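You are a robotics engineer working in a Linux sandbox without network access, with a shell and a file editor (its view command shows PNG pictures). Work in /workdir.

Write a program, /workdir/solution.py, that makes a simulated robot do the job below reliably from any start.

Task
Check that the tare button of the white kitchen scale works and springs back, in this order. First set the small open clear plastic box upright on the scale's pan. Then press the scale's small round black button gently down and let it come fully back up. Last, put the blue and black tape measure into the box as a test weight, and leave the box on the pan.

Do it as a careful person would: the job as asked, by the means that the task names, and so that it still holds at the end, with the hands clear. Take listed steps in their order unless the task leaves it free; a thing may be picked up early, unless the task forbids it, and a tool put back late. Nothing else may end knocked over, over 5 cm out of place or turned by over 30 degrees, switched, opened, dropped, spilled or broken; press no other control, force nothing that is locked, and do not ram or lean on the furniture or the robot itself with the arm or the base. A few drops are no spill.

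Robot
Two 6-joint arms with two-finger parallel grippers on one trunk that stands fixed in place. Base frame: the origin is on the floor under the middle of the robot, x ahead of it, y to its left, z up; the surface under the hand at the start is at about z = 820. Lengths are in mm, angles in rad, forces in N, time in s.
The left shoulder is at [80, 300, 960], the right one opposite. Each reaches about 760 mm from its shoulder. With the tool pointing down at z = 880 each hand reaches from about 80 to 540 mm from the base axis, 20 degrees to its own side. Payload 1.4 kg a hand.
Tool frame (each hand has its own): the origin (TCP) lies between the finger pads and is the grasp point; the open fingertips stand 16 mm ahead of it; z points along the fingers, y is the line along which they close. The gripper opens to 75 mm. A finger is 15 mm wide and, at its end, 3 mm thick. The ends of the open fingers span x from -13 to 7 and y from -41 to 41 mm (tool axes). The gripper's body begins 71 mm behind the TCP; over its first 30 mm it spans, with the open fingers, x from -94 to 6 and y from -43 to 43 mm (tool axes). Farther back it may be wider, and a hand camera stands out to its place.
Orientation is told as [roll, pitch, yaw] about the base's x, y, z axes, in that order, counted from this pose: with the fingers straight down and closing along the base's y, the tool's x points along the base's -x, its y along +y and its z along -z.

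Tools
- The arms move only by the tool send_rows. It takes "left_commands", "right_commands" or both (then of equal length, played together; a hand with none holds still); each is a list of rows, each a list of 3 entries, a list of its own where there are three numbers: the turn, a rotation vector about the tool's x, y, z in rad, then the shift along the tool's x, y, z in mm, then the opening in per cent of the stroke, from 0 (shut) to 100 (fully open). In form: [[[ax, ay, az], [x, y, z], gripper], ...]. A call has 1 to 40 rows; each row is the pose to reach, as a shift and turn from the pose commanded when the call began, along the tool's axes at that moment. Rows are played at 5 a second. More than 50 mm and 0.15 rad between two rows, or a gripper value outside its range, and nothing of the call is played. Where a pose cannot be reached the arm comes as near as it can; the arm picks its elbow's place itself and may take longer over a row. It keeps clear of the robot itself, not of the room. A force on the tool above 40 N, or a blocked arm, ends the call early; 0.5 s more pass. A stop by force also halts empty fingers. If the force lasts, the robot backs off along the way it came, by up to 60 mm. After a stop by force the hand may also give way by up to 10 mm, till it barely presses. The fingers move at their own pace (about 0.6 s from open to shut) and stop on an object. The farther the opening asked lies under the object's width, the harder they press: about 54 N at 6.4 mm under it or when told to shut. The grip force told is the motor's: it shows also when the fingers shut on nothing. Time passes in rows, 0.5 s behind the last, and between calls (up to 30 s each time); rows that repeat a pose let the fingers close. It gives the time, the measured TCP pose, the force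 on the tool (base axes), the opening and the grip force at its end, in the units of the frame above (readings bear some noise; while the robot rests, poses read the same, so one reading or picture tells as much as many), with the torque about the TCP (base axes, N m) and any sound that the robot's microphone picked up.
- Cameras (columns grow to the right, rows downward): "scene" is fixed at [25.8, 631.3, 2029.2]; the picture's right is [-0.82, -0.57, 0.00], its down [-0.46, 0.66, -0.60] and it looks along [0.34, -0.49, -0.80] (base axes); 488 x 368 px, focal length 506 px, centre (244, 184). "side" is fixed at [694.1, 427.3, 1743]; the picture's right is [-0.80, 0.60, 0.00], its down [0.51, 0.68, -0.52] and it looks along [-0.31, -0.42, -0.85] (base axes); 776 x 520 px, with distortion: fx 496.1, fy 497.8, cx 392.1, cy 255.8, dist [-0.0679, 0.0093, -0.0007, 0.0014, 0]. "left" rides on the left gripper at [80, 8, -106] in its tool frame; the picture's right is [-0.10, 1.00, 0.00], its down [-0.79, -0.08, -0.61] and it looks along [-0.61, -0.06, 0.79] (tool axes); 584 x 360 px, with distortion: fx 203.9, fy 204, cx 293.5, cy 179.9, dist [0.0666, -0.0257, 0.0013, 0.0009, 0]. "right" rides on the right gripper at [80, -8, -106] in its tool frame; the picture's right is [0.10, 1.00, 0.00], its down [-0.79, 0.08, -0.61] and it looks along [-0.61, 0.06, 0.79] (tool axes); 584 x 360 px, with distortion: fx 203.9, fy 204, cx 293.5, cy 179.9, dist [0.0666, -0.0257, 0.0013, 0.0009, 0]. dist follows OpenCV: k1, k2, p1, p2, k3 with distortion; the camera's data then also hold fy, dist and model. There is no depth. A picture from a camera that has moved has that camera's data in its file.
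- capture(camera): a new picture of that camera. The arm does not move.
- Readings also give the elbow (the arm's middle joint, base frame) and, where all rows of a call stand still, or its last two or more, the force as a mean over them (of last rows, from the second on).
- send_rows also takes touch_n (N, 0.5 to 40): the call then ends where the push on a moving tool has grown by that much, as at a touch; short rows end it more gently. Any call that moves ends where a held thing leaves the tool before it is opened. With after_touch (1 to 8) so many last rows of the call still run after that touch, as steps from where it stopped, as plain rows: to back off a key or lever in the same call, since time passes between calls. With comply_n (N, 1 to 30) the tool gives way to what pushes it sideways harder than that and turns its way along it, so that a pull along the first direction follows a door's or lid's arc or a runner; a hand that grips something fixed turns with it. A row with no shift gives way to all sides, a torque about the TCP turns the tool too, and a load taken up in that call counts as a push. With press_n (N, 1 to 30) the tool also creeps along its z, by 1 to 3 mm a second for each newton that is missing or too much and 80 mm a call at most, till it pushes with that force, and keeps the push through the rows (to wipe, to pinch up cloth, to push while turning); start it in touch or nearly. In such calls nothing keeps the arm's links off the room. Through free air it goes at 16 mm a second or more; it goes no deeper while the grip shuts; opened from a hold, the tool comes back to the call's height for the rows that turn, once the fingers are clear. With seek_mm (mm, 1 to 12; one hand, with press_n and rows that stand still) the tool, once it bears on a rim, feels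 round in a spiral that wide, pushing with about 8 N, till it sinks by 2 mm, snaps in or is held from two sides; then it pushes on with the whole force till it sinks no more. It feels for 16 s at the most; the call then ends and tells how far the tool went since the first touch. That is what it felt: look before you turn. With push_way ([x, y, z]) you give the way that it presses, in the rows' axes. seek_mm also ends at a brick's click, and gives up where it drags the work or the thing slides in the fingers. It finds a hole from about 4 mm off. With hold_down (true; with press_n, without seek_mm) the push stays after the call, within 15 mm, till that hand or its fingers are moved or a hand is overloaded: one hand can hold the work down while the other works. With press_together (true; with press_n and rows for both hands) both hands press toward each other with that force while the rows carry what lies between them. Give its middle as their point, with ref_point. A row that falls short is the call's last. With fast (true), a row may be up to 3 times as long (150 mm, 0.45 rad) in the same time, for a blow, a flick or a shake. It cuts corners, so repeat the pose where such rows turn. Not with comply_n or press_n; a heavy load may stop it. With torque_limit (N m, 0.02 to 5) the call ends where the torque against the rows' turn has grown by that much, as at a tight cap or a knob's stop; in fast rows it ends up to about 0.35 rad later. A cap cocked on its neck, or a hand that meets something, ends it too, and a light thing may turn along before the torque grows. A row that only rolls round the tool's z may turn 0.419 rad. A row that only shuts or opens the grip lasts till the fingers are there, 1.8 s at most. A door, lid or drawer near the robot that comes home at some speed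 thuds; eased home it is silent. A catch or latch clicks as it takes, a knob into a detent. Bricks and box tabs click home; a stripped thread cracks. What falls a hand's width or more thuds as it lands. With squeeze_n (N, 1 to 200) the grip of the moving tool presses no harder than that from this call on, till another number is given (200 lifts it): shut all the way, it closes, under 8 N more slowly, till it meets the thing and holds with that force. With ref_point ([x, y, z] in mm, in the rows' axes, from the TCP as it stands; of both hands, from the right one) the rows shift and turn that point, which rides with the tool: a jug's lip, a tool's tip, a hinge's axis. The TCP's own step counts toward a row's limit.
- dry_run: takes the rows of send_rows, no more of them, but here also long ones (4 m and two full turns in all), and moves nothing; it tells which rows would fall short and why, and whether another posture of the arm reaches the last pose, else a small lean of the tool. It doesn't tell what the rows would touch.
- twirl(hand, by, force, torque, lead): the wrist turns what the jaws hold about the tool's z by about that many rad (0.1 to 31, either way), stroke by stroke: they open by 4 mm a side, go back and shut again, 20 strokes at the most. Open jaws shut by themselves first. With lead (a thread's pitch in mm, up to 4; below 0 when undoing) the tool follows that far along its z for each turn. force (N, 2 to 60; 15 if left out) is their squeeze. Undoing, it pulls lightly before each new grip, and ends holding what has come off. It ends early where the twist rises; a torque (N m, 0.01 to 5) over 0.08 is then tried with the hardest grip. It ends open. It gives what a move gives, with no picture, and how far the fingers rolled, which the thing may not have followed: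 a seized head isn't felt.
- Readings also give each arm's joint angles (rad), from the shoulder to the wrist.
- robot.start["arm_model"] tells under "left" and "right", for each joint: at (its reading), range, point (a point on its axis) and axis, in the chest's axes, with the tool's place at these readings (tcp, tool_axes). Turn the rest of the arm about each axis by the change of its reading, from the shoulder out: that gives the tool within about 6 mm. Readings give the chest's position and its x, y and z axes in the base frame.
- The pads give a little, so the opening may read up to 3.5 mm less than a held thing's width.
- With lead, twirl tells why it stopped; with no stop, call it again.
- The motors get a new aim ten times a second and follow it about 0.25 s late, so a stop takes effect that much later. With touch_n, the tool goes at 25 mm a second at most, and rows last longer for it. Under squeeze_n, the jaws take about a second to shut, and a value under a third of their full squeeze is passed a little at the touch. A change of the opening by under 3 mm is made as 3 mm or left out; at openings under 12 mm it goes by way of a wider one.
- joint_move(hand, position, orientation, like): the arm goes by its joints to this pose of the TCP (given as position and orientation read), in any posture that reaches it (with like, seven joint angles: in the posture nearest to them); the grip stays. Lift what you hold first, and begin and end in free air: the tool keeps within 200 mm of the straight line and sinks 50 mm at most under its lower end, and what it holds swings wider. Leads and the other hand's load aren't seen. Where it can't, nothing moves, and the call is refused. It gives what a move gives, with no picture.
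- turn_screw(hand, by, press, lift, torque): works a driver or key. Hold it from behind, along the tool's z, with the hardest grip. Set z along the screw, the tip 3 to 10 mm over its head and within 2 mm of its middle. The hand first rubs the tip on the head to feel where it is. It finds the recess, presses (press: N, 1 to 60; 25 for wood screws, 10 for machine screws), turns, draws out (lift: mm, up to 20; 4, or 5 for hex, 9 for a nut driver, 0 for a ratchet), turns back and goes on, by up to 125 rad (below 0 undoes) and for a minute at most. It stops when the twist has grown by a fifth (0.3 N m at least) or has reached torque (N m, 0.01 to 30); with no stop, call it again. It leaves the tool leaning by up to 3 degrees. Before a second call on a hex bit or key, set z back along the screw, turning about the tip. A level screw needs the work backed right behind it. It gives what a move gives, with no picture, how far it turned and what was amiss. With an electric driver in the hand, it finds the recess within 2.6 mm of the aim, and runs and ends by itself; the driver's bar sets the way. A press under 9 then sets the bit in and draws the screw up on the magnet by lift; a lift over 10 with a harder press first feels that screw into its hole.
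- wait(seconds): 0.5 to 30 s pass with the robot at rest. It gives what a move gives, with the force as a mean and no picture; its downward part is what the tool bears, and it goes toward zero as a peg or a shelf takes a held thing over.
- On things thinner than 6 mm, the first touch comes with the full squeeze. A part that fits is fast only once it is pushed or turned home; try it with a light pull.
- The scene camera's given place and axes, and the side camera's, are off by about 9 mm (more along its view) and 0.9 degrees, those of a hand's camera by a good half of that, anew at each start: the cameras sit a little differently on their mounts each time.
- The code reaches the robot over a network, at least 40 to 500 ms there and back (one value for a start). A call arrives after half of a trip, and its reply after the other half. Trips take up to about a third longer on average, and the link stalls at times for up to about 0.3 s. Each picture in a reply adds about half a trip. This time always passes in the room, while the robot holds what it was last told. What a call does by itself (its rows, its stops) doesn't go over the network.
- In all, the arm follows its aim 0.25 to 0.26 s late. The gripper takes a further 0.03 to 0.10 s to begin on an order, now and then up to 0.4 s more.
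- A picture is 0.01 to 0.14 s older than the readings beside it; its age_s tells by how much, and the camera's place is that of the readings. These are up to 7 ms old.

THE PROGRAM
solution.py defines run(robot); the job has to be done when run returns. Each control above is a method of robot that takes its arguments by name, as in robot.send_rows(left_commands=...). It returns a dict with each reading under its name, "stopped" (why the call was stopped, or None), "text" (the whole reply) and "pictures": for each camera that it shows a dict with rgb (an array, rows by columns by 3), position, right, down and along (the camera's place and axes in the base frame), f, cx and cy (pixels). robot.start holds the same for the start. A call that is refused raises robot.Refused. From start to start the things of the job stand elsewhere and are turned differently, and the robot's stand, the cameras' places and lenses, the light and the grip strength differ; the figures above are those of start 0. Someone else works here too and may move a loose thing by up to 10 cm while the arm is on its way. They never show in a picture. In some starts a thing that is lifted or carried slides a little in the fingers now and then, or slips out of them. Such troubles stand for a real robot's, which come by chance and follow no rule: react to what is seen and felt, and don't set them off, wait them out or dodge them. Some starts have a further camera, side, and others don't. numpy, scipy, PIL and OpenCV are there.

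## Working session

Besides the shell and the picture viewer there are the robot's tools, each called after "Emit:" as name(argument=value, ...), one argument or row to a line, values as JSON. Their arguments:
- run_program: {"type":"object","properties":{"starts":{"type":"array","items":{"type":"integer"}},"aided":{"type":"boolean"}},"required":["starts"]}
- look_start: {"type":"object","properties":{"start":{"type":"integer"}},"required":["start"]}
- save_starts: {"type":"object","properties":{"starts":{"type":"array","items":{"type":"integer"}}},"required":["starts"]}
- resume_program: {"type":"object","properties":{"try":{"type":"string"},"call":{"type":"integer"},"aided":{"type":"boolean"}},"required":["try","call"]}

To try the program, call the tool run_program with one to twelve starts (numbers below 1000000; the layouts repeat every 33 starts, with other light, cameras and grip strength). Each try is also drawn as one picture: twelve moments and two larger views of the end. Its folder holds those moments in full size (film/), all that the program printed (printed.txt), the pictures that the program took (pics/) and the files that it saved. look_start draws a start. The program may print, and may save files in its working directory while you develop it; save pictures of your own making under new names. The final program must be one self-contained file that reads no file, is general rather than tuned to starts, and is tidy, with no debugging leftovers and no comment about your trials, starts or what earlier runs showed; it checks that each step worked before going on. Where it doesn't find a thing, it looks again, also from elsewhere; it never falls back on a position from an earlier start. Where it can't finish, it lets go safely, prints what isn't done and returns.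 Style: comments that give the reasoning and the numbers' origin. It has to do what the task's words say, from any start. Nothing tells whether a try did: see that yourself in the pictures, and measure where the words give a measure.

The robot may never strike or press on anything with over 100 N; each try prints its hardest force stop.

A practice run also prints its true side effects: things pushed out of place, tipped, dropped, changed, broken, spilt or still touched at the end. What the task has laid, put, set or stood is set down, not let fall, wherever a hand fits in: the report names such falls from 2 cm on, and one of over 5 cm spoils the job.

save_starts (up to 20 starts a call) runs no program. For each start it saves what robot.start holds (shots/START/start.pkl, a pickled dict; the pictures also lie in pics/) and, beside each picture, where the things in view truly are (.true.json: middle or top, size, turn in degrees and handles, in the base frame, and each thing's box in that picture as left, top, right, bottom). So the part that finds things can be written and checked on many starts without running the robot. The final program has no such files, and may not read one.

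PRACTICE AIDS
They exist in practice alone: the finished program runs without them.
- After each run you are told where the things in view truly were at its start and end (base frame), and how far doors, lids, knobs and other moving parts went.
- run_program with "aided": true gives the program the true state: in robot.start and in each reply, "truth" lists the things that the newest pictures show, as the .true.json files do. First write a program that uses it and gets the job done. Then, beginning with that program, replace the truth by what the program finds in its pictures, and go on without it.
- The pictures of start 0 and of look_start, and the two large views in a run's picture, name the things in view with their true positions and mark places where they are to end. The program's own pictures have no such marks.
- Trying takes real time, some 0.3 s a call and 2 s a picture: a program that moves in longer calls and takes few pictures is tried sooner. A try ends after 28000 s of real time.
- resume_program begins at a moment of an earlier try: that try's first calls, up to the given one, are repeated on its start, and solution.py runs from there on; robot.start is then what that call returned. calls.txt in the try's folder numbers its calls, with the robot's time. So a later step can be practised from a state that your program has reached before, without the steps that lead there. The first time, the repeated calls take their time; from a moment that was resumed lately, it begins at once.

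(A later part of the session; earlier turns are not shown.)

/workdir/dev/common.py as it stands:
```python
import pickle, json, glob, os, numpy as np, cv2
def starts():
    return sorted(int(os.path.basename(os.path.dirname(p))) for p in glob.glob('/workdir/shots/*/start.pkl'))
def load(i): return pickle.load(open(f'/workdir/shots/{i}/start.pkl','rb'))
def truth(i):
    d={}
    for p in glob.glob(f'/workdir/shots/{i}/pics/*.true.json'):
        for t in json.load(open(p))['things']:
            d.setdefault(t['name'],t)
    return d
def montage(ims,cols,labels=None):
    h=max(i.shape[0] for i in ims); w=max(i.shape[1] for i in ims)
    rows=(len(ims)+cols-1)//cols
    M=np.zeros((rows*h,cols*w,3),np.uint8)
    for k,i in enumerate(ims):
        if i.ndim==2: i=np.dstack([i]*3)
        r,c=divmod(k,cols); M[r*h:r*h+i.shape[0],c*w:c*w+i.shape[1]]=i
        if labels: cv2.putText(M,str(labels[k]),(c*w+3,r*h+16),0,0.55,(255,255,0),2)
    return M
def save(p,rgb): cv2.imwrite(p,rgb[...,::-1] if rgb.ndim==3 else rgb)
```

```bash
cd /workdir/dev; cat > kin.py <<'E'
import numpy as np
from scipy.spatial.transform import Rotation as Ro
DOWN=np.diag([-1.,1,-1])
def rot(v): return Ro.from_rotvec(v).as_matrix()
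def Rz(a): return rot([0,0,a])
def Ry(a): return rot([0,a,0])
def Rx(a): return rot([a,0,0])
def R_of(rpy): return Ro.from_euler('xyz',rpy).as_matrix()@DOWN
def rpy_of(R): return Ro.from_matrix(R@DOWN).as_euler('xyz')
def tool(yaw,tilt,side=0.): return Rz(yaw)@Rx(side)@Ry(-tilt)@DOWN
def fk(model,q,chest=np.array([0,0,960.])):
    R=np.eye(3);t=np.zeros(3);axes=[]
    for i in range(7):
        a=np.array(model['axis'][i],float)
        if not a.any(): continue
        a/=np.linalg.norm(a); p=np.array(model['point'][i])
        axes.append((R@p+t+chest,R@a))
        Ri=rot(a*(q[i]-model['at'][i])); t=t+R@(p-Ri@p); R=R@Ri
    return R@np.array(model['tcp'])+t+chest, R@np.array(model['tool_axes']).T, axes
E
python3 - <<'E'
from common import *; from kin import *
np.set_printoptions(precision=3,suppress=True,linewidth=200)
s0=load(0)
for i in (0,6,7,12,15,17,1):
    s=load(i)
    for h in ('left','right'):
        p,R,ax=fk(s0['arm_model'][h],s[h+'_joint angles'])
        print(i,h,p,s[h+'_position'],rpy_of(R),s[h+'_orientation'],s[h+'_joint angles'])
for h in ('left','right'):
    p,R,ax=fk(s0['arm_model'][h],[0,0,0,0,0,np.pi/2,0]); print(h,p,R); [print(a) for a in ax]
E
cat > /workdir/solution.py <<'E'
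import numpy as np, pickle, time
from scipy.spatial.transform import Rotation as Ro
DOWN=np.diag([-1.,1,-1])
def rot(v): return Ro.from_rotvec(v).as_matrix()
def R_of(rpy): return Ro.from_euler('xyz',rpy).as_matrix()@DOWN
def rpy_of(R): return Ro.from_matrix(R@DOWN).as_euler('xyz')
def tool(yaw,tilt,side=0.): return rot([0,0,np.radians(yaw)])@rot([np.radians(side),0,0])@rot([0,-np.radians(tilt),0])@DOWN
def run(robot):
    log=[]
    def rec(tag,r):
        log.append((tag,r)); print(tag,list(r.get('pictures',{}).keys()),r['text'][:900].replace('\n',' | ')); return r
    rec('start',robot.start)
    T={t['name']:t for t in robot.start['truth']}
    pan=np.array(T['kitchen scale pan']['top'])
    rec('up',robot.send_rows(left_commands=[[[0,0,0],[0,0,-25*k],100] for k in range(1,7)],right_commands=[[[0,0,0],[0,0,-25*k],100] for k in range(1,7)]))
    for h,sg in (('right',-1),('left',1)):
        base=np.array([60,300*sg]); d=pan[:2]-base; az=np.degrees(np.arctan2(d[1],d[0])); D=np.linalg.norm(d)
        for (daz,r,z,yaw,tilt,g) in [(0,300,1060,0,0,100),(0,350,1000,0,0,100),(15,350,1000,0,-10,100),(-15,350,1000,0,10,100),(0,400,980,40,0,100),(0,400,980,-40,0,100),(0,D-120,960,0,20,100),(0,D-100,950,0,35,100),(0,D-100,950,30,35,50),(0,D-100,950,-30,35,0),(0,300,1060,0,0,100)]:
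            a=np.radians(az+daz); p=[base[0]+r*np.cos(a),base[1]+r*np.sin(a),z]
            try:
                rec(('jm',h,p,rpy_of(tool(az+daz+yaw,tilt))),robot.joint_move(hand=h,position=[float(x) for x in p],orientation=[float(x) for x in rpy_of(tool(az+daz+yaw,tilt))]))
            except robot.Refused as e:
                print('refused',e); continue
            if g!=100 or tilt==0 and z==1060: rec('grip',robot.send_rows(**{h+'_commands':[[[0,0,0],[0,0,0],g]]}))
            rec(('cap',h),robot.capture(camera=h))
        rec('jm',robot.joint_move(hand=h,position=[300,330*sg,1050],orientation=[0,0,0]))
    pickle.dump(log,open('log.pkl','wb'))
E
```

```text
0 left [396.794 300.679 885.375] [396.9, 300.3, 885.2] [ 0.009  0.    -0.006] [0.008, 0.002, -0.009] [0.003, 0.466, 0.0, 1.627, 1.049, 1.58, -0.003]
0 right [ 397.495 -301.291  884.366] [397.6, -301.3, 884.3] [ 0.004 -0.002  0.   ] [0.004, -0.002, 0.0] [-0.005, 0.468, 0.0, 1.628, 1.044, 1.567, -0.005]
6 left [397.437 297.772 884.998] [397.5, 297.2, 884.7] [-0.009 -0.003 -0.008] [-0.009, -0.002, -0.009] [0.003, 0.466, 0.0, 1.628, 1.045, 1.562, -0.005]
6 right [ 295.006 -565.718  886.766] [295.0, -565.8, 886.6] [-0.017 -0.    -0.004] [-0.018, 0.0, -0.003] [-0.756, 0.471, 0.0, 1.614, 1.045, 1.583, -0.752]
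7 left [397.755 299.669 885.197] [397.7, 299.5, 885.6] [ 0.007 -0.004 -0.008] [0.007, -0.003, -0.009] [0.005, 0.466, 0.0, 1.627, 1.045, 1.578, -0.003]
7 right [ 273.111 -588.019  887.004] [272.9, -587.7, 886.6] [-0.022 -0.001 -0.002] [-0.019, 0.0, -0.002] [-0.836, 0.469, 0.0, 1.616, 1.04, 1.585, -0.834]
12 left [397.4   303.132 885.769] [397.7, 303.0, 885.8] [ 0.007 -0.002 -0.   ] [0.007, -0.002, 0.0] [-0.005, 0.466, 0.0, 1.625, 1.049, 1.578, -0.005]
12 right [ 306.089 -298.372  884.24 ] [306.5, -298.4, 884.4] [ 0.007 -0.002  0.008] [0.007, -0.004, 0.009] [0.003, 0.14, 0.0, 2.065, 0.935, 1.564, -0.005]
15 left [302.185 298.385 889.391] [302.4, 297.9, 889.8] [-0.007  0.014 -0.008] [-0.007, 0.012, -0.01] [0.003, 0.133, 0.0, 2.054, 0.969, 1.564, -0.005]
15 right [ 399.388 -298.484  884.793] [399.7, -298.6, 884.8] [-0.    -0.009  0.008] [0.0, -0.009, 0.009] [0.005, 0.468, 0.0, 1.625, 1.04, 1.571, -0.003]
17 left [397.753 301.025 885.195] [397.8, 301.1, 885.4] [ 0.005 -0.004 -0.003] [0.005, -0.004, -0.004] [0.0, 0.466, 0.0, 1.627, 1.045, 1.576, -0.003]
17 right [ 233.212 -609.139  883.458] [233.1, -609.6, 883.5] [-0.008  0.001 -0.001] [-0.009, 0.0, -0.002] [-0.956, 0.452, 0.0, 1.656, 1.028, 1.576, -0.955]
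1 left [394.419 303.45  890.79 ] [394.0, 303.2, 890.6] [ 0.009  0.01  -0.   ] [0.009, 0.01, -0.002] [-0.005, 0.461, 0.0, 1.614, 1.077, 1.58, -0.005]
1 right [ 397.976 -301.127  884.28 ] [397.8, -301.1, 884.4] [ 0.005 -0.004  0.   ] [0.005, -0.003, 0.0] [-0.005, 0.468, 0.0, 1.628, 1.042, 1.566, -0.005]
left [  63.874  300.007 1709.251] [[ 1. -0.  0.]
 [ 0.  1. -0.]
 [ 0.  0.  1.]]
(array([ 60. , 300. , 919.1]), array([ 0.,  0., -1.]))
(array([ 80.   , 299.987, 960.   ]), array([-0.,  1.,  0.]))
(array([  79.998,  299.998, 1223.947]), array([-0.,  1., -0.]))
(array([  19.904,  299.936, 1468.882]), array([-0.,  1., -0.]))
(array([ -19.6  ,  300.003, 1542.926]), array([-1., -0., -0.]))
(array([  19.852,  300.046, 1578.183]), array([-0.,  0., -1.]))
right [  63.944 -300.035 1709.301] [[ 1. -0.  0.]
 [ 0.  1.  0.]
 [-0. -0.  1.]]
(array([  60. , -300. ,  919.1]), array([0., 0., 1.]))
(array([  80.   , -299.999,  960.   ]), array([-0.,  1.,  0.]))
(array([  79.95 , -300.004, 1223.993]), array([-0.,  1.,  0.]))
(array([  19.914, -299.997, 1469.016]), array([-0.,  1.,  0.]))
(array([ -19.593, -300.001, 1543.019]), array([ 1.,  0., -0.]))
(array([  19.9  , -300.007, 1578.316]), array([0., 0., 1.]))
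```

Emit:
run_program(
  starts=[0],
  aided=true,
)

```text
start 0: the program crashed; ended at 15 s after 23 calls; force stops 0; side effects: none; picture: runs/003_start0/film.png
truly, at the start (base frame, mm): small lidded box middle [534.0, -248.0, 850.0], turned -111.0 degrees; kitchen scale pan top [525.0, 70.0, 838.0], turned -90.0 degrees; kitchen scale tare button middle [421.0, 15.0, 839.0], slid to -0.0 (shut 0.0, open 2.0); tape measure middle [542.0, 339.0, 853.0], turned -75.0 degrees; marker pen middle [477.0, 500.0, 829.0], turned 90.0 degrees; kitchen scale middle [507.0, 70.0, 829.0], turned -90.0 degrees; glass storage jar middle [737.0, -130.0, 886.0], turned 90.0 degrees; lid middle [737.0, -130.0, 954.0], turned 90.0 degrees; thread cone middle [795.0, 315.0, 879.0], turned 90.0 degrees; wide funnel middle [697.0, 30.0, 857.0], turned 90.0 degrees; top packing chest drawer middle [585.0, 0.0, 644.0], slid to 0.0 (shut 0.0, open 368.0); thread cone middle [820.0, 230.0, 879.0], turned 90.0 degrees; desk lamp cord middle [829.0, -377.0, 848.0]; thread cone middle [820.0, 420.0, 879.0], turned 90.0 degrees; thread cone middle [795.0, 505.0, 879.0], turned 90.0 degrees
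truly, at the end (base frame, mm): small lidded box middle [534.0, -248.0, 850.0], turned -111.0 degrees; kitchen scale pan top [525.0, 70.0, 838.0], turned -90.0 degrees; kitchen scale tare button middle [421.0, 15.0, 839.0], slid to -0.0 (shut 0.0, open 2.0); tape measure middle [542.0, 339.0, 853.0], turned -75.0 degrees; kitchen scale middle [507.0, 70.0, 829.0], turned -90.0 degrees; wide funnel middle [697.0, 30.0, 857.0], turned 90.0 degrees; marker pen middle [477.0, 500.0, 829.0], turned 90.0 degrees; lid middle [737.0, -130.0, 954.0], turned 90.0 degrees; glass storage jar middle [737.0, -130.0, 886.0], turned 90.0 degrees; top packing chest drawer middle [585.0, 0.0, 644.0], slid to 0.0 (shut 0.0, open 368.0); thread cone middle [795.0, 315.0, 879.0], turned 90.0 degrees; thread cone middle [820.0, 230.0, 879.0], turned 90.0 degrees
truly, parts that move: kitchen scale tare button slides from 0 (shut) to 2 (open) mm: -0 at the start, -0 to -0 on the way, -0 at the end; top packing chest drawer slides from 0 (shut) to 368 (open) mm: 0 at the start, 0 to 0 on the way, 0 at the end
float64(7.735932037072644), 950], array([-1.38777878e-17, -6.10865238e-01,  1.48514052e-01])) [] t: 13.2 | left_position: [394.9, 299.6, 1008.5] | left_orientation: [0.009, 0.003, -0.009] | left_force: [-2.2, -0.9, -2.8] | left_ft_torque: [0.02, -0.04, 0.0] | left_gripper_width: 74.9 | left_grip_force: 0.1 | left_joint angles: [0.007, 0.44, 0.0, 1.173, 1.532, 1.58, -0.003] | left_elbow: [193.0, 299.1, 1199.0] | right_position: [445.8, 6.6, 952.2] | right_orientation: [0.003, -0.609, 0.152] | right_force: [-7.3, -7.3, -3.1] | right_ft_torque: [0.08, 0.0, 0.09] | right_gripper_width: 37.1 | right_grip_force: 0.1 | right_joint angles: [0.737, 0.527, 0.0, 1.326, 0.759, 1.888, 0.496] | right_elbow: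 [173.1, -197.1, 1188.0] | chest position: [-0.0, -0.1, 960.1] | chest axes: [[1.0, 0.0, 0.0], [0.0, 1.0, 0.0], [0.0, 0.0, 1.0]]
grip [] t: 14.3 | left_position: [394.9, 299.6, 1008.5] | left_orientation: [0.009, 0.003, -0.01] | left_force: [-2.4, -0.1, -1.4] | left_mean force: [-2.69, 0.2, -1.84] | left_ft_torque: [0.01, -0.04, 0.01] | left_gripper_width: 74.9 | left_grip_force: 0.0 | left_joint angles: [0.007, 0.44, 0.0, 1.171, 1.532, 1.58, -0.003] | left_elbow: [193.0, 299.1, 1199.0] | right_position: [445.7, 6.9, 952.5] | right_orientation: [0.007, -0.609, 0.148] | right_force: [-2.1, -2.3, -0.3] | right_mean force: [-1.35, -1.74, -0.49] | right_ft_torque: [0.01, 0.01, 0.05] | right_gripper_width: 0.0 | right_grip_force: 41.6 | right_joint angles: [0.737, 0.525, 0.0, 1.326, 0.759, 1.888, 0.499] | right_elbow: [173.1, -197.1, 1188.0] | right joints allow a turn about the tool's z of: [1.571, -2.618] | chest position: [-0.0, -0.1, 960.1] | chest axes: [[1.0, 0.0, 0.0], [0.0, 1.0, 0.0], [0.0, 0.0, 1.0]]
('cap', 'right') ['right'] taken
refused it found no way there; nothing moved
Traceback (most recent call last):
  File "solution.py", line 26, in run
    rec('jm',robot.joint_move(hand=h,position=[300,330*sg,1050],orientation=[0,0,0]))
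             ~~~~~~~~~~~~~~~~^^^^^^^^^^^^^^^^^^^^^^^^^^^^^^^^^^^^^^^^^^^^^^^^^^^^^^^
Refused: it found no way there; nothing moved
```

```bash
cd /workdir; ls runs/003_start0 runs/003_start0/pics; cat runs/003_start0/calls.txt | cut -c1-200; head -c 3500 runs/003_start0/printed.txt; cd dev; cat >> kin.py <<'E'

QMIN=np.array([-2.583,-1.536,0.035,-1.536,0.035,-2.059]); QMAX=np.array([3.019,2.059,3.054,1.536,3.107,2.059])
def ik(h,p,R):
    sg=1 if h=='right' else -1
    base=np.array([60,-300*sg,960.])
    W=p-44*R[:,0]-166.3*R[:,2]-base
    az=np.arctan2(W[1],W[0]); r=np.hypot(W[0],W[1])
    M=Rz(-az)@R
    q5=np.arcsin(np.clip(-M[1,2],-1,1)); a4=np.arctan2(M[0,2],M[2,2])%(2*np.pi); q6=np.arctan2(M[1,0],M[1,1])
    u=r-20-74*np.sin(a4); v=W[2]-74*np.cos(a4); d=np.hypot(u,v)
    L1,L2=264,np.hypot(245,60); off=np.arctan2(60,245)
    c=(d*d-L1*L1-L2*L2)/(2*L1*L2)
    e=np.arccos(np.clip(c,-1,1)); q2=np.arctan2(u,v)-np.arctan2(L2*np.sin(e),L1+L2*np.cos(e)); q3=e+off
    q=np.array([sg*az,q2,q3,a4-q2-q3,np.pi/2+sg*q5,sg*q6])
    return q,L1+L2-d,min((q-QMIN).min(),(QMAX-q).min())
E
python3 - <<'E'
from common import *; from kin import *
np.set_printoptions(precision=3,suppress=True,linewidth=200)
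s0=load(0)
for i in (0,6,17):
    s=load(i)
    for h in ('left','right'):
        print(ik(h,np.array(s[h+'_position']),R_of(s[h+'_orientation'])),s[h+'_joint angles'])
print(ik('right',np.array([445.8, 6.6, 952.2]),R_of([0.003, -0.609, 0.152])))
for h in ('left','right'):
  q=[.3,.5,0,1.4,.6,1.9,.7]; p,R,_=fk(s0['arm_model'][h],q); print(ik(h,p,R))
# feasible radial range for tilt and height
for z in (860,900,950,1000,1050,1100,1150):
    print(z,end=': ')
    for t in (-10,0,10,20,30,40,50,60):
        ok=[r for r in range(100,800,5) if (lambda a:a[1]>8 and a[2]>0.03)(ik('right',np.array([60+r,-300,z]),tool(0,np.radians(t))))]
        print(t,(min(ok),max(ok)) if ok else None,end=' ')
    print()
E
```

```text
runs/003_start0:
calls.txt
film
film.png
pics
printed.txt
solution.py

runs/003_start0/pics:
000_left.json
000_left.png
000_right.json
000_right.png
000_scene.json
000_scene.png
000_side.json
000_side.png
004_right.json
004_right.png
007_right.json
007_right.png
010_right.json
010_right.png
012_right.json
012_right.png
014_right.json
014_right.png
016_right.json
016_right.png
020_right.json
020_right.png
023_right.json
023_right.png
1 1.8 s send_rows
2 3.2 s joint_move
3 3.3 s capture
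4 4.4 s joint_move
5 4.5 s capture
6 5.7 s joint_move
7 5.8 s capture
8 7.2 s joint_move
9 7.3 s capture
10 8.4 s joint_move
11 8.5 s capture
12 9.7 s joint_move
13 9.8 s capture
14 10.9 s joint_move
15 11.9 s send_rows
16 12.0 s capture
17 13.2 s joint_move
18 14.3 s send_rows
19 14.4 s capture
start ['scene', 'right', 'left', 'side'] t: 0.0 | left_position: [396.9, 300.3, 885.2] | left_orientation: [0.008, 0.002, -0.009] | left_force: [-0.1, -0.1, -0.6] | left_ft_torque: [0.01, 0.0, 0.0] | left_gripper_width: 74.9 | left_grip_force: 0.1 | left_joint angles: [0.003, 0.466, 0.0, 1.627, 1.049, 1.58, -0.003] | left_elbow: [199.0, 299.0, 1196.0] | right_position: [397.6, -301.3, 884.3] | right_orientation: [0.004, -0.002, 0.0] | right_force: [0.2, -1.2, -0.7] | right_ft_torque: [0.01, 0.0, 0.03] | right_gripper_width: 74.9 | right_grip_force: 0.0 | right_joint angles: [-0.005, 0.468, 0.0, 1.628, 1.044, 1.567, -0.005] | right_elbow: [199.0, -300.7, 1196.0] | chest position: [-0.0, -0.1, 960.1] | chest axes: [[1.0, 0.0, 0.0], [0.0, 1.0, 0.0], [0.0, 0.0, 1.0]]
up [] t: 1.8 | left_position: [394.5, 299.6, 1008.1] | left_orientation: [0.009, 0.005, -0.01] | left_force: [-3.9, -0.3, -2.4] | left_ft_torque: [-0.01, -0.01, 0.01] | left_gripper_width: 74.9 | left_grip_force: 0.1 | left_joint angles: [0.007, 0.44, 0.0, 1.175, 1.532, 1.58, -0.003] | left_elbow: [193.0, 298.8, 1198.9] | left hand out of reach, approached as far as the arm can: row 6 (row 6: joint 4 at its end (1 is at the shoulder); short by 27.0 mm and 0.0 rad) | right_position: [397.1, -301.6, 1011.0] | right_orientation: [0.003, -0.011, -0.003] | right_force: [2.4, 0.5, 1.1] | right_ft_torque: [0.0, 0.07, -0.05] | right_gripper_width: 74.9 | right_grip_force: 0.0 | right_joint angles: [-0.007, 0.438, 0.0, 1.162, 1.531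, 1.567, -0.003] | right_elbow: [192.0, -301.1, 1198.9] | right hand out of reach, approached as far as the arm can: row 6 (row 6: joint 4 at its end (1 is at the shoulder); short by 26.0 mm and 0.0 rad) | left j
refused it found no way there; nothing moved
('jm', 'right', [np.float64(333.877758404498), np.float64(-82.07576212975431), 1000], array([0.        , 0.        , 0.67211283])) [] t: 3.2 | left_position: [394.5, 299.6, 1008.2] | left_orientation: [0.009, 0.005, -0.01] | left_force: [-2.8, -1.0, -2.4] | left_ft_torque: [-0.05, -0.03, -0.01] | left_gripper_width: 74.9 | left_grip_force: 0.1 | left_joint angles: [0.007, 0.44, 0.0, 1.175, 1.532, 1.58, -0.003] | left_elbow: [191.9, 299.2, 1199.1] | right_position: [332.6, -80.9, 1002.1] | right_orientation: [0.005, -0.009, 0.672] | right_force: [-2.8, -1.7, -1.4] | right_ft_torque: [0.07, 0.02, 0.0] | right_gripper_width: 74.9 | right_grip_force: 0.0 | right_joint angles: [0.674, 0.49, 0.0, 1.121, 1.52, 1.566, 0.002] | right_elbow: [173.0, -209.9, 1192.8] | chest position: [-0.0, -0.1, 960.1] | chest axes: [[1.0, 0.0, 0.0], [0.0, 1.0, 0.0], [0.0, 0.0, 1.0]]
('cap', 'right') ['right'] taken
refused it found no way there; nothing moved
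('jm', 'right', [np.float64(380.94854323933413), np.float64(-160.3861303718385), 1000], array([-2.77555756e-17, -1.74532925e-01,  4.10313440e-01])) [] t: 4.4 | left_position: [394.6, 299.4, 1008.2] | left_orientation: [0.009, 0.005, -0.01] | left_force: [-5.1, -0.3, -3.6] | left_ft_torque: [0.02, -0.06, -0.03] | left_gripper_width: 74.9 | left_grip_force: 0.0 | left_joint angles: [0.007, 0.44, 0.0, 1.173, 1.532, 1.58, -0.003] | left_elbow: [193.1, 299.0, 1199.0] | right_position: [381.9, -159.1, 997.7] | right_orientation: [0.0, -0.166, 0.412] | right_force: [6.9, 3.7, 2.5] | right_ft_torque: [-0.07, 0.06, -0.09] | right_gripper_width: 74.9 | right_grip_force: 0.0 | right_joint angles: [0.412, 0.328, 0.0, 1.354, 1.295, 1.571, 0.0] | right_elbow: [156.1, -258.0, 1209.9] | chest (array([ 0.004,  0.468,  1.625,  1.051,  1.579, -0.005]), np.float64(118.81724804293134), np.float64(0.485469071220477)) [0.003, 0.466, 0.0, 1.627, 1.049, 1.58, -0.003]
(array([-0.005,  0.468,  1.628,  1.044,  1.567, -0.005]), np.float64(119.33511159709673), np.float64(0.4924352117652451)) [-0.005, 0.468, 0.0, 1.628, 1.044, 1.567, -0.005]
(array([ 0.004,  0.467,  1.628,  1.045,  1.562, -0.005]), np.float64(119.25131966616931), np.float64(0.49115468780539384)) [0.003, 0.466, 0.0, 1.628, 1.045, 1.562, -0.005]
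(array([-0.756,  0.471,  1.615,  1.044,  1.584, -0.753]), np.float64(117.20222812277501), np.float64(0.49245089922468854)) [-0.756, 0.471, 0.0, 1.614, 1.045, 1.583, -0.752]
(array([-0.   ,  0.466,  1.627,  1.045,  1.576, -0.004]), np.float64(119.1075734751143), np.float64(0.49073808187104184)) [0.0, 0.466, 0.0, 1.627, 1.045, 1.576, -0.003]
(array([-0.957,  0.452,  1.656,  1.027,  1.576, -0.955]), np.float64(123.96969177940628), np.float64(0.5093937175735621)) [-0.956, 0.452, 0.0, 1.656, 1.028, 1.576, -0.955]
(array([0.737, 0.528, 1.325, 0.761, 1.889, 0.497]), np.float64(74.00975732907614), np.float64(0.7748896898194721))
(array([0.3, 0.5, 1.4, 0.6, 1.9, 0.7]), np.float64(84.30338649653794), np.float64(0.9357216455987516))
(array([0.3, 0.5, 1.4, 0.6, 1.9, 0.7]), np.float64(84.38560062990456), np.float64(0.9359608321444237))
860: -10 (100, 415) 0 (100, 460) 10 (100, 505) 20 (100, 545) 30 (100, 590) 40 (115, 635) 50 (205, 675) 60 (280, 710) 
900: -10 (100, 390) 0 (100, 450) 10 (100, 490) 20 (100, 535) 30 (100, 580) 40 (100, 625) 50 (140, 665) 60 (185, 700) 
950: -10 (100, 330) 0 (100, 410) 10 (100, 465) 20 (100, 510) 30 (100, 560) 40 (100, 605) 50 (110, 650) 60 (160, 690) 
1000: -10 None 0 (110, 340) 10 (100, 430) 20 (100, 480) 30 (100, 530) 40 (100, 580) 50 (100, 625) 60 (125, 670) 
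1050: -10 None 0 None 10 (165, 345) 20 (115, 445) 30 (100, 495) 40 (100, 545) 50 (100, 600) 60 (125, 645) 
1100: -10 None 0 None 10 None 20 (210, 345) 30 (135, 450) 40 (100, 505) 50 (100, 560) 60 (125, 615) 
1150: -10 None 0 None 10 None 20 None 30 (240, 350) 40 (145, 450) 50 (100, 515) 60 (125, 575) 
```

View /workdir/runs/003_start0/film.png

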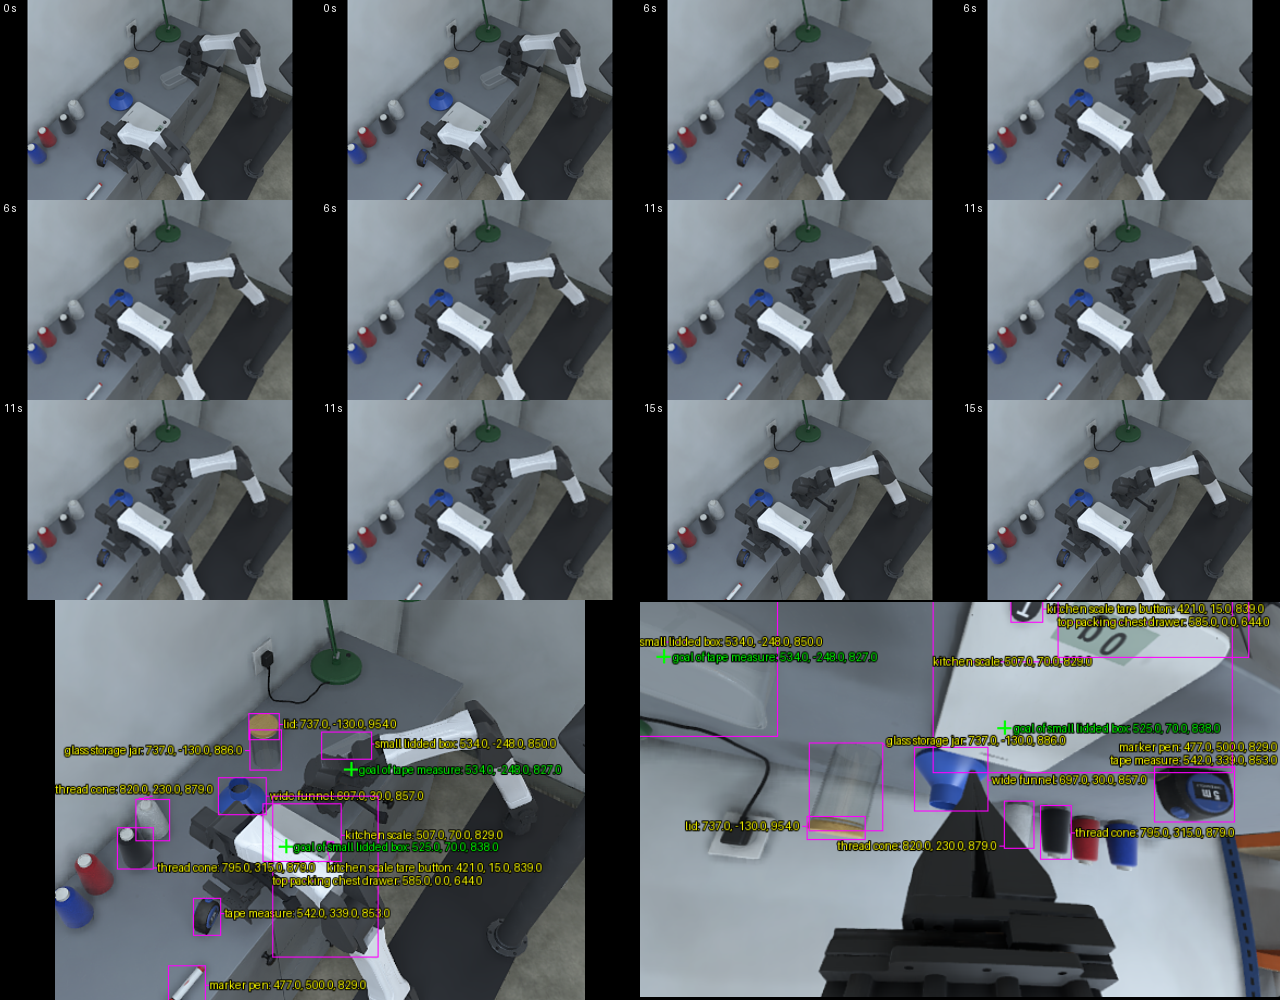

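```bash
cd /workdir; cat dev/kin.py > solution.py; cat >> solution.py <<'E'
import pickle
def fkq(h,q):
    sg=1 if h=='right' else -1
    a2=q[1];a3=a2+q[2];a4=a3+q[3]
    u=20+264*np.sin(a2)+245*np.sin(a3)-60*np.cos(a3)+74*np.sin(a4); v=264*np.cos(a2)+245*np.cos(a3)+60*np.sin(a3)+74*np.cos(a4)
    Z=Rz(sg*q[0]); R=Z@Ry(a4)@Rx(sg*(q[4]-np.pi/2))@Rz(sg*q[5])
    return np.array([60,-300*sg,960.])+Z@[u,0,v]+R@[44,0,166.3],R
class A:
    def __init__(s,robot): s.r=robot; s.last=robot.start; s.log=[('start',robot.start,robot.start)]
    def pose(s,h): return np.array(s.last[h+'_position']),R_of(s.last[h+'_orientation'])
    def go(s,h,p,R,g=100):
        p0,R0=s.pose(h); q0=ik(h,p0,R0)[0]; q1,sl,mg=ik(h,p,R)
        if sl<8 or mg<0.02: print('skip',h,p,sl,mg); return False
        n=int(max(np.linalg.norm(p-p0)/30,np.abs(q1-q0).max()/0.08))+2
        rows=[]
        for k in range(1,n+1):
            pk,Rk=fkq(h,q0+(q1-q0)*k/n)
            rows.append([Ro.from_matrix(R0.T@Rk).as_rotvec().tolist(),(R0.T@(pk-p0)).tolist(),g])
        s.last=s.r.send_rows(**{h+'_commands':rows+rows[-1:]})
        p1,R1=s.pose(h); print(h,n,'err',(p1-p).round(1),np.degrees(Ro.from_matrix(R1@R.T).as_rotvec()).round(1),s.last['stopped'],s.last[h+'_force'],s.last.get(h+'_mean force'))
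        return True
    def cap(s,c): s.log.append((c,s.last,s.r.capture(camera=c)))
def run(robot):
    a=A(robot); d2=np.radians
    T={t['name']:t for t in robot.start['truth']}
    pan=np.array(T['kitchen scale pan']['top'])
    for h in ('left','right'):
        p,R=a.pose(h); a.go(h,p+[0,0,100],R)
    for h,sg in (('right',-1),('left',1)):
        a.go(h,np.array([230,520*sg,1020]),tool(sg*0.9,0.2))
    a.cap('scene')
    for h,sg in (('right',-1),('left',1)):
        base=np.array([60,300*sg]); d=pan[:2]-base; az=np.degrees(np.arctan2(d[1],d[0])); D=np.linalg.norm(d)
        for (daz,r,z,roll,tilt,side,g) in [(sg*30,400,1000,0,8,0,100),(sg*15,400,1000,0,8,0,100),(0,400,1000,0,8,0,100),(0,440,1020,0,20,0,100),(0,440,1020,45,20,0,100),(0,440,1020,90,20,0,100),(0,440,1020,0,20,0,100),(0,440,1020,-45,20,0,100),(0,440,1020,-90,20,0,100),(0,440,1020,0,20,0,0),(0,D-100,950,0,15,0,0),(0,D-100,950,0,35,0,0),(0,D-100,950,0,35,20,50),(0,D-100,950,0,35,-20,50),(0,D-100,950,0,50,0,100),(0,D-50,980,0,45,0,100),(0,400,1000,0,8,0,100)]:
            t=d2(az+daz); p=np.array([base[0]+r*np.cos(t),base[1]+r*np.sin(t),z])
            if a.go(h,p,tool(t,d2(tilt),d2(side))@Rz(d2(roll)),g): a.cap(h)
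        a.go(h,np.array([230,520*sg,1020]),tool(sg*0.9,0.2))
    pickle.dump(a.log,open('log.pkl','wb'))
E
```

```text
(no output)
```

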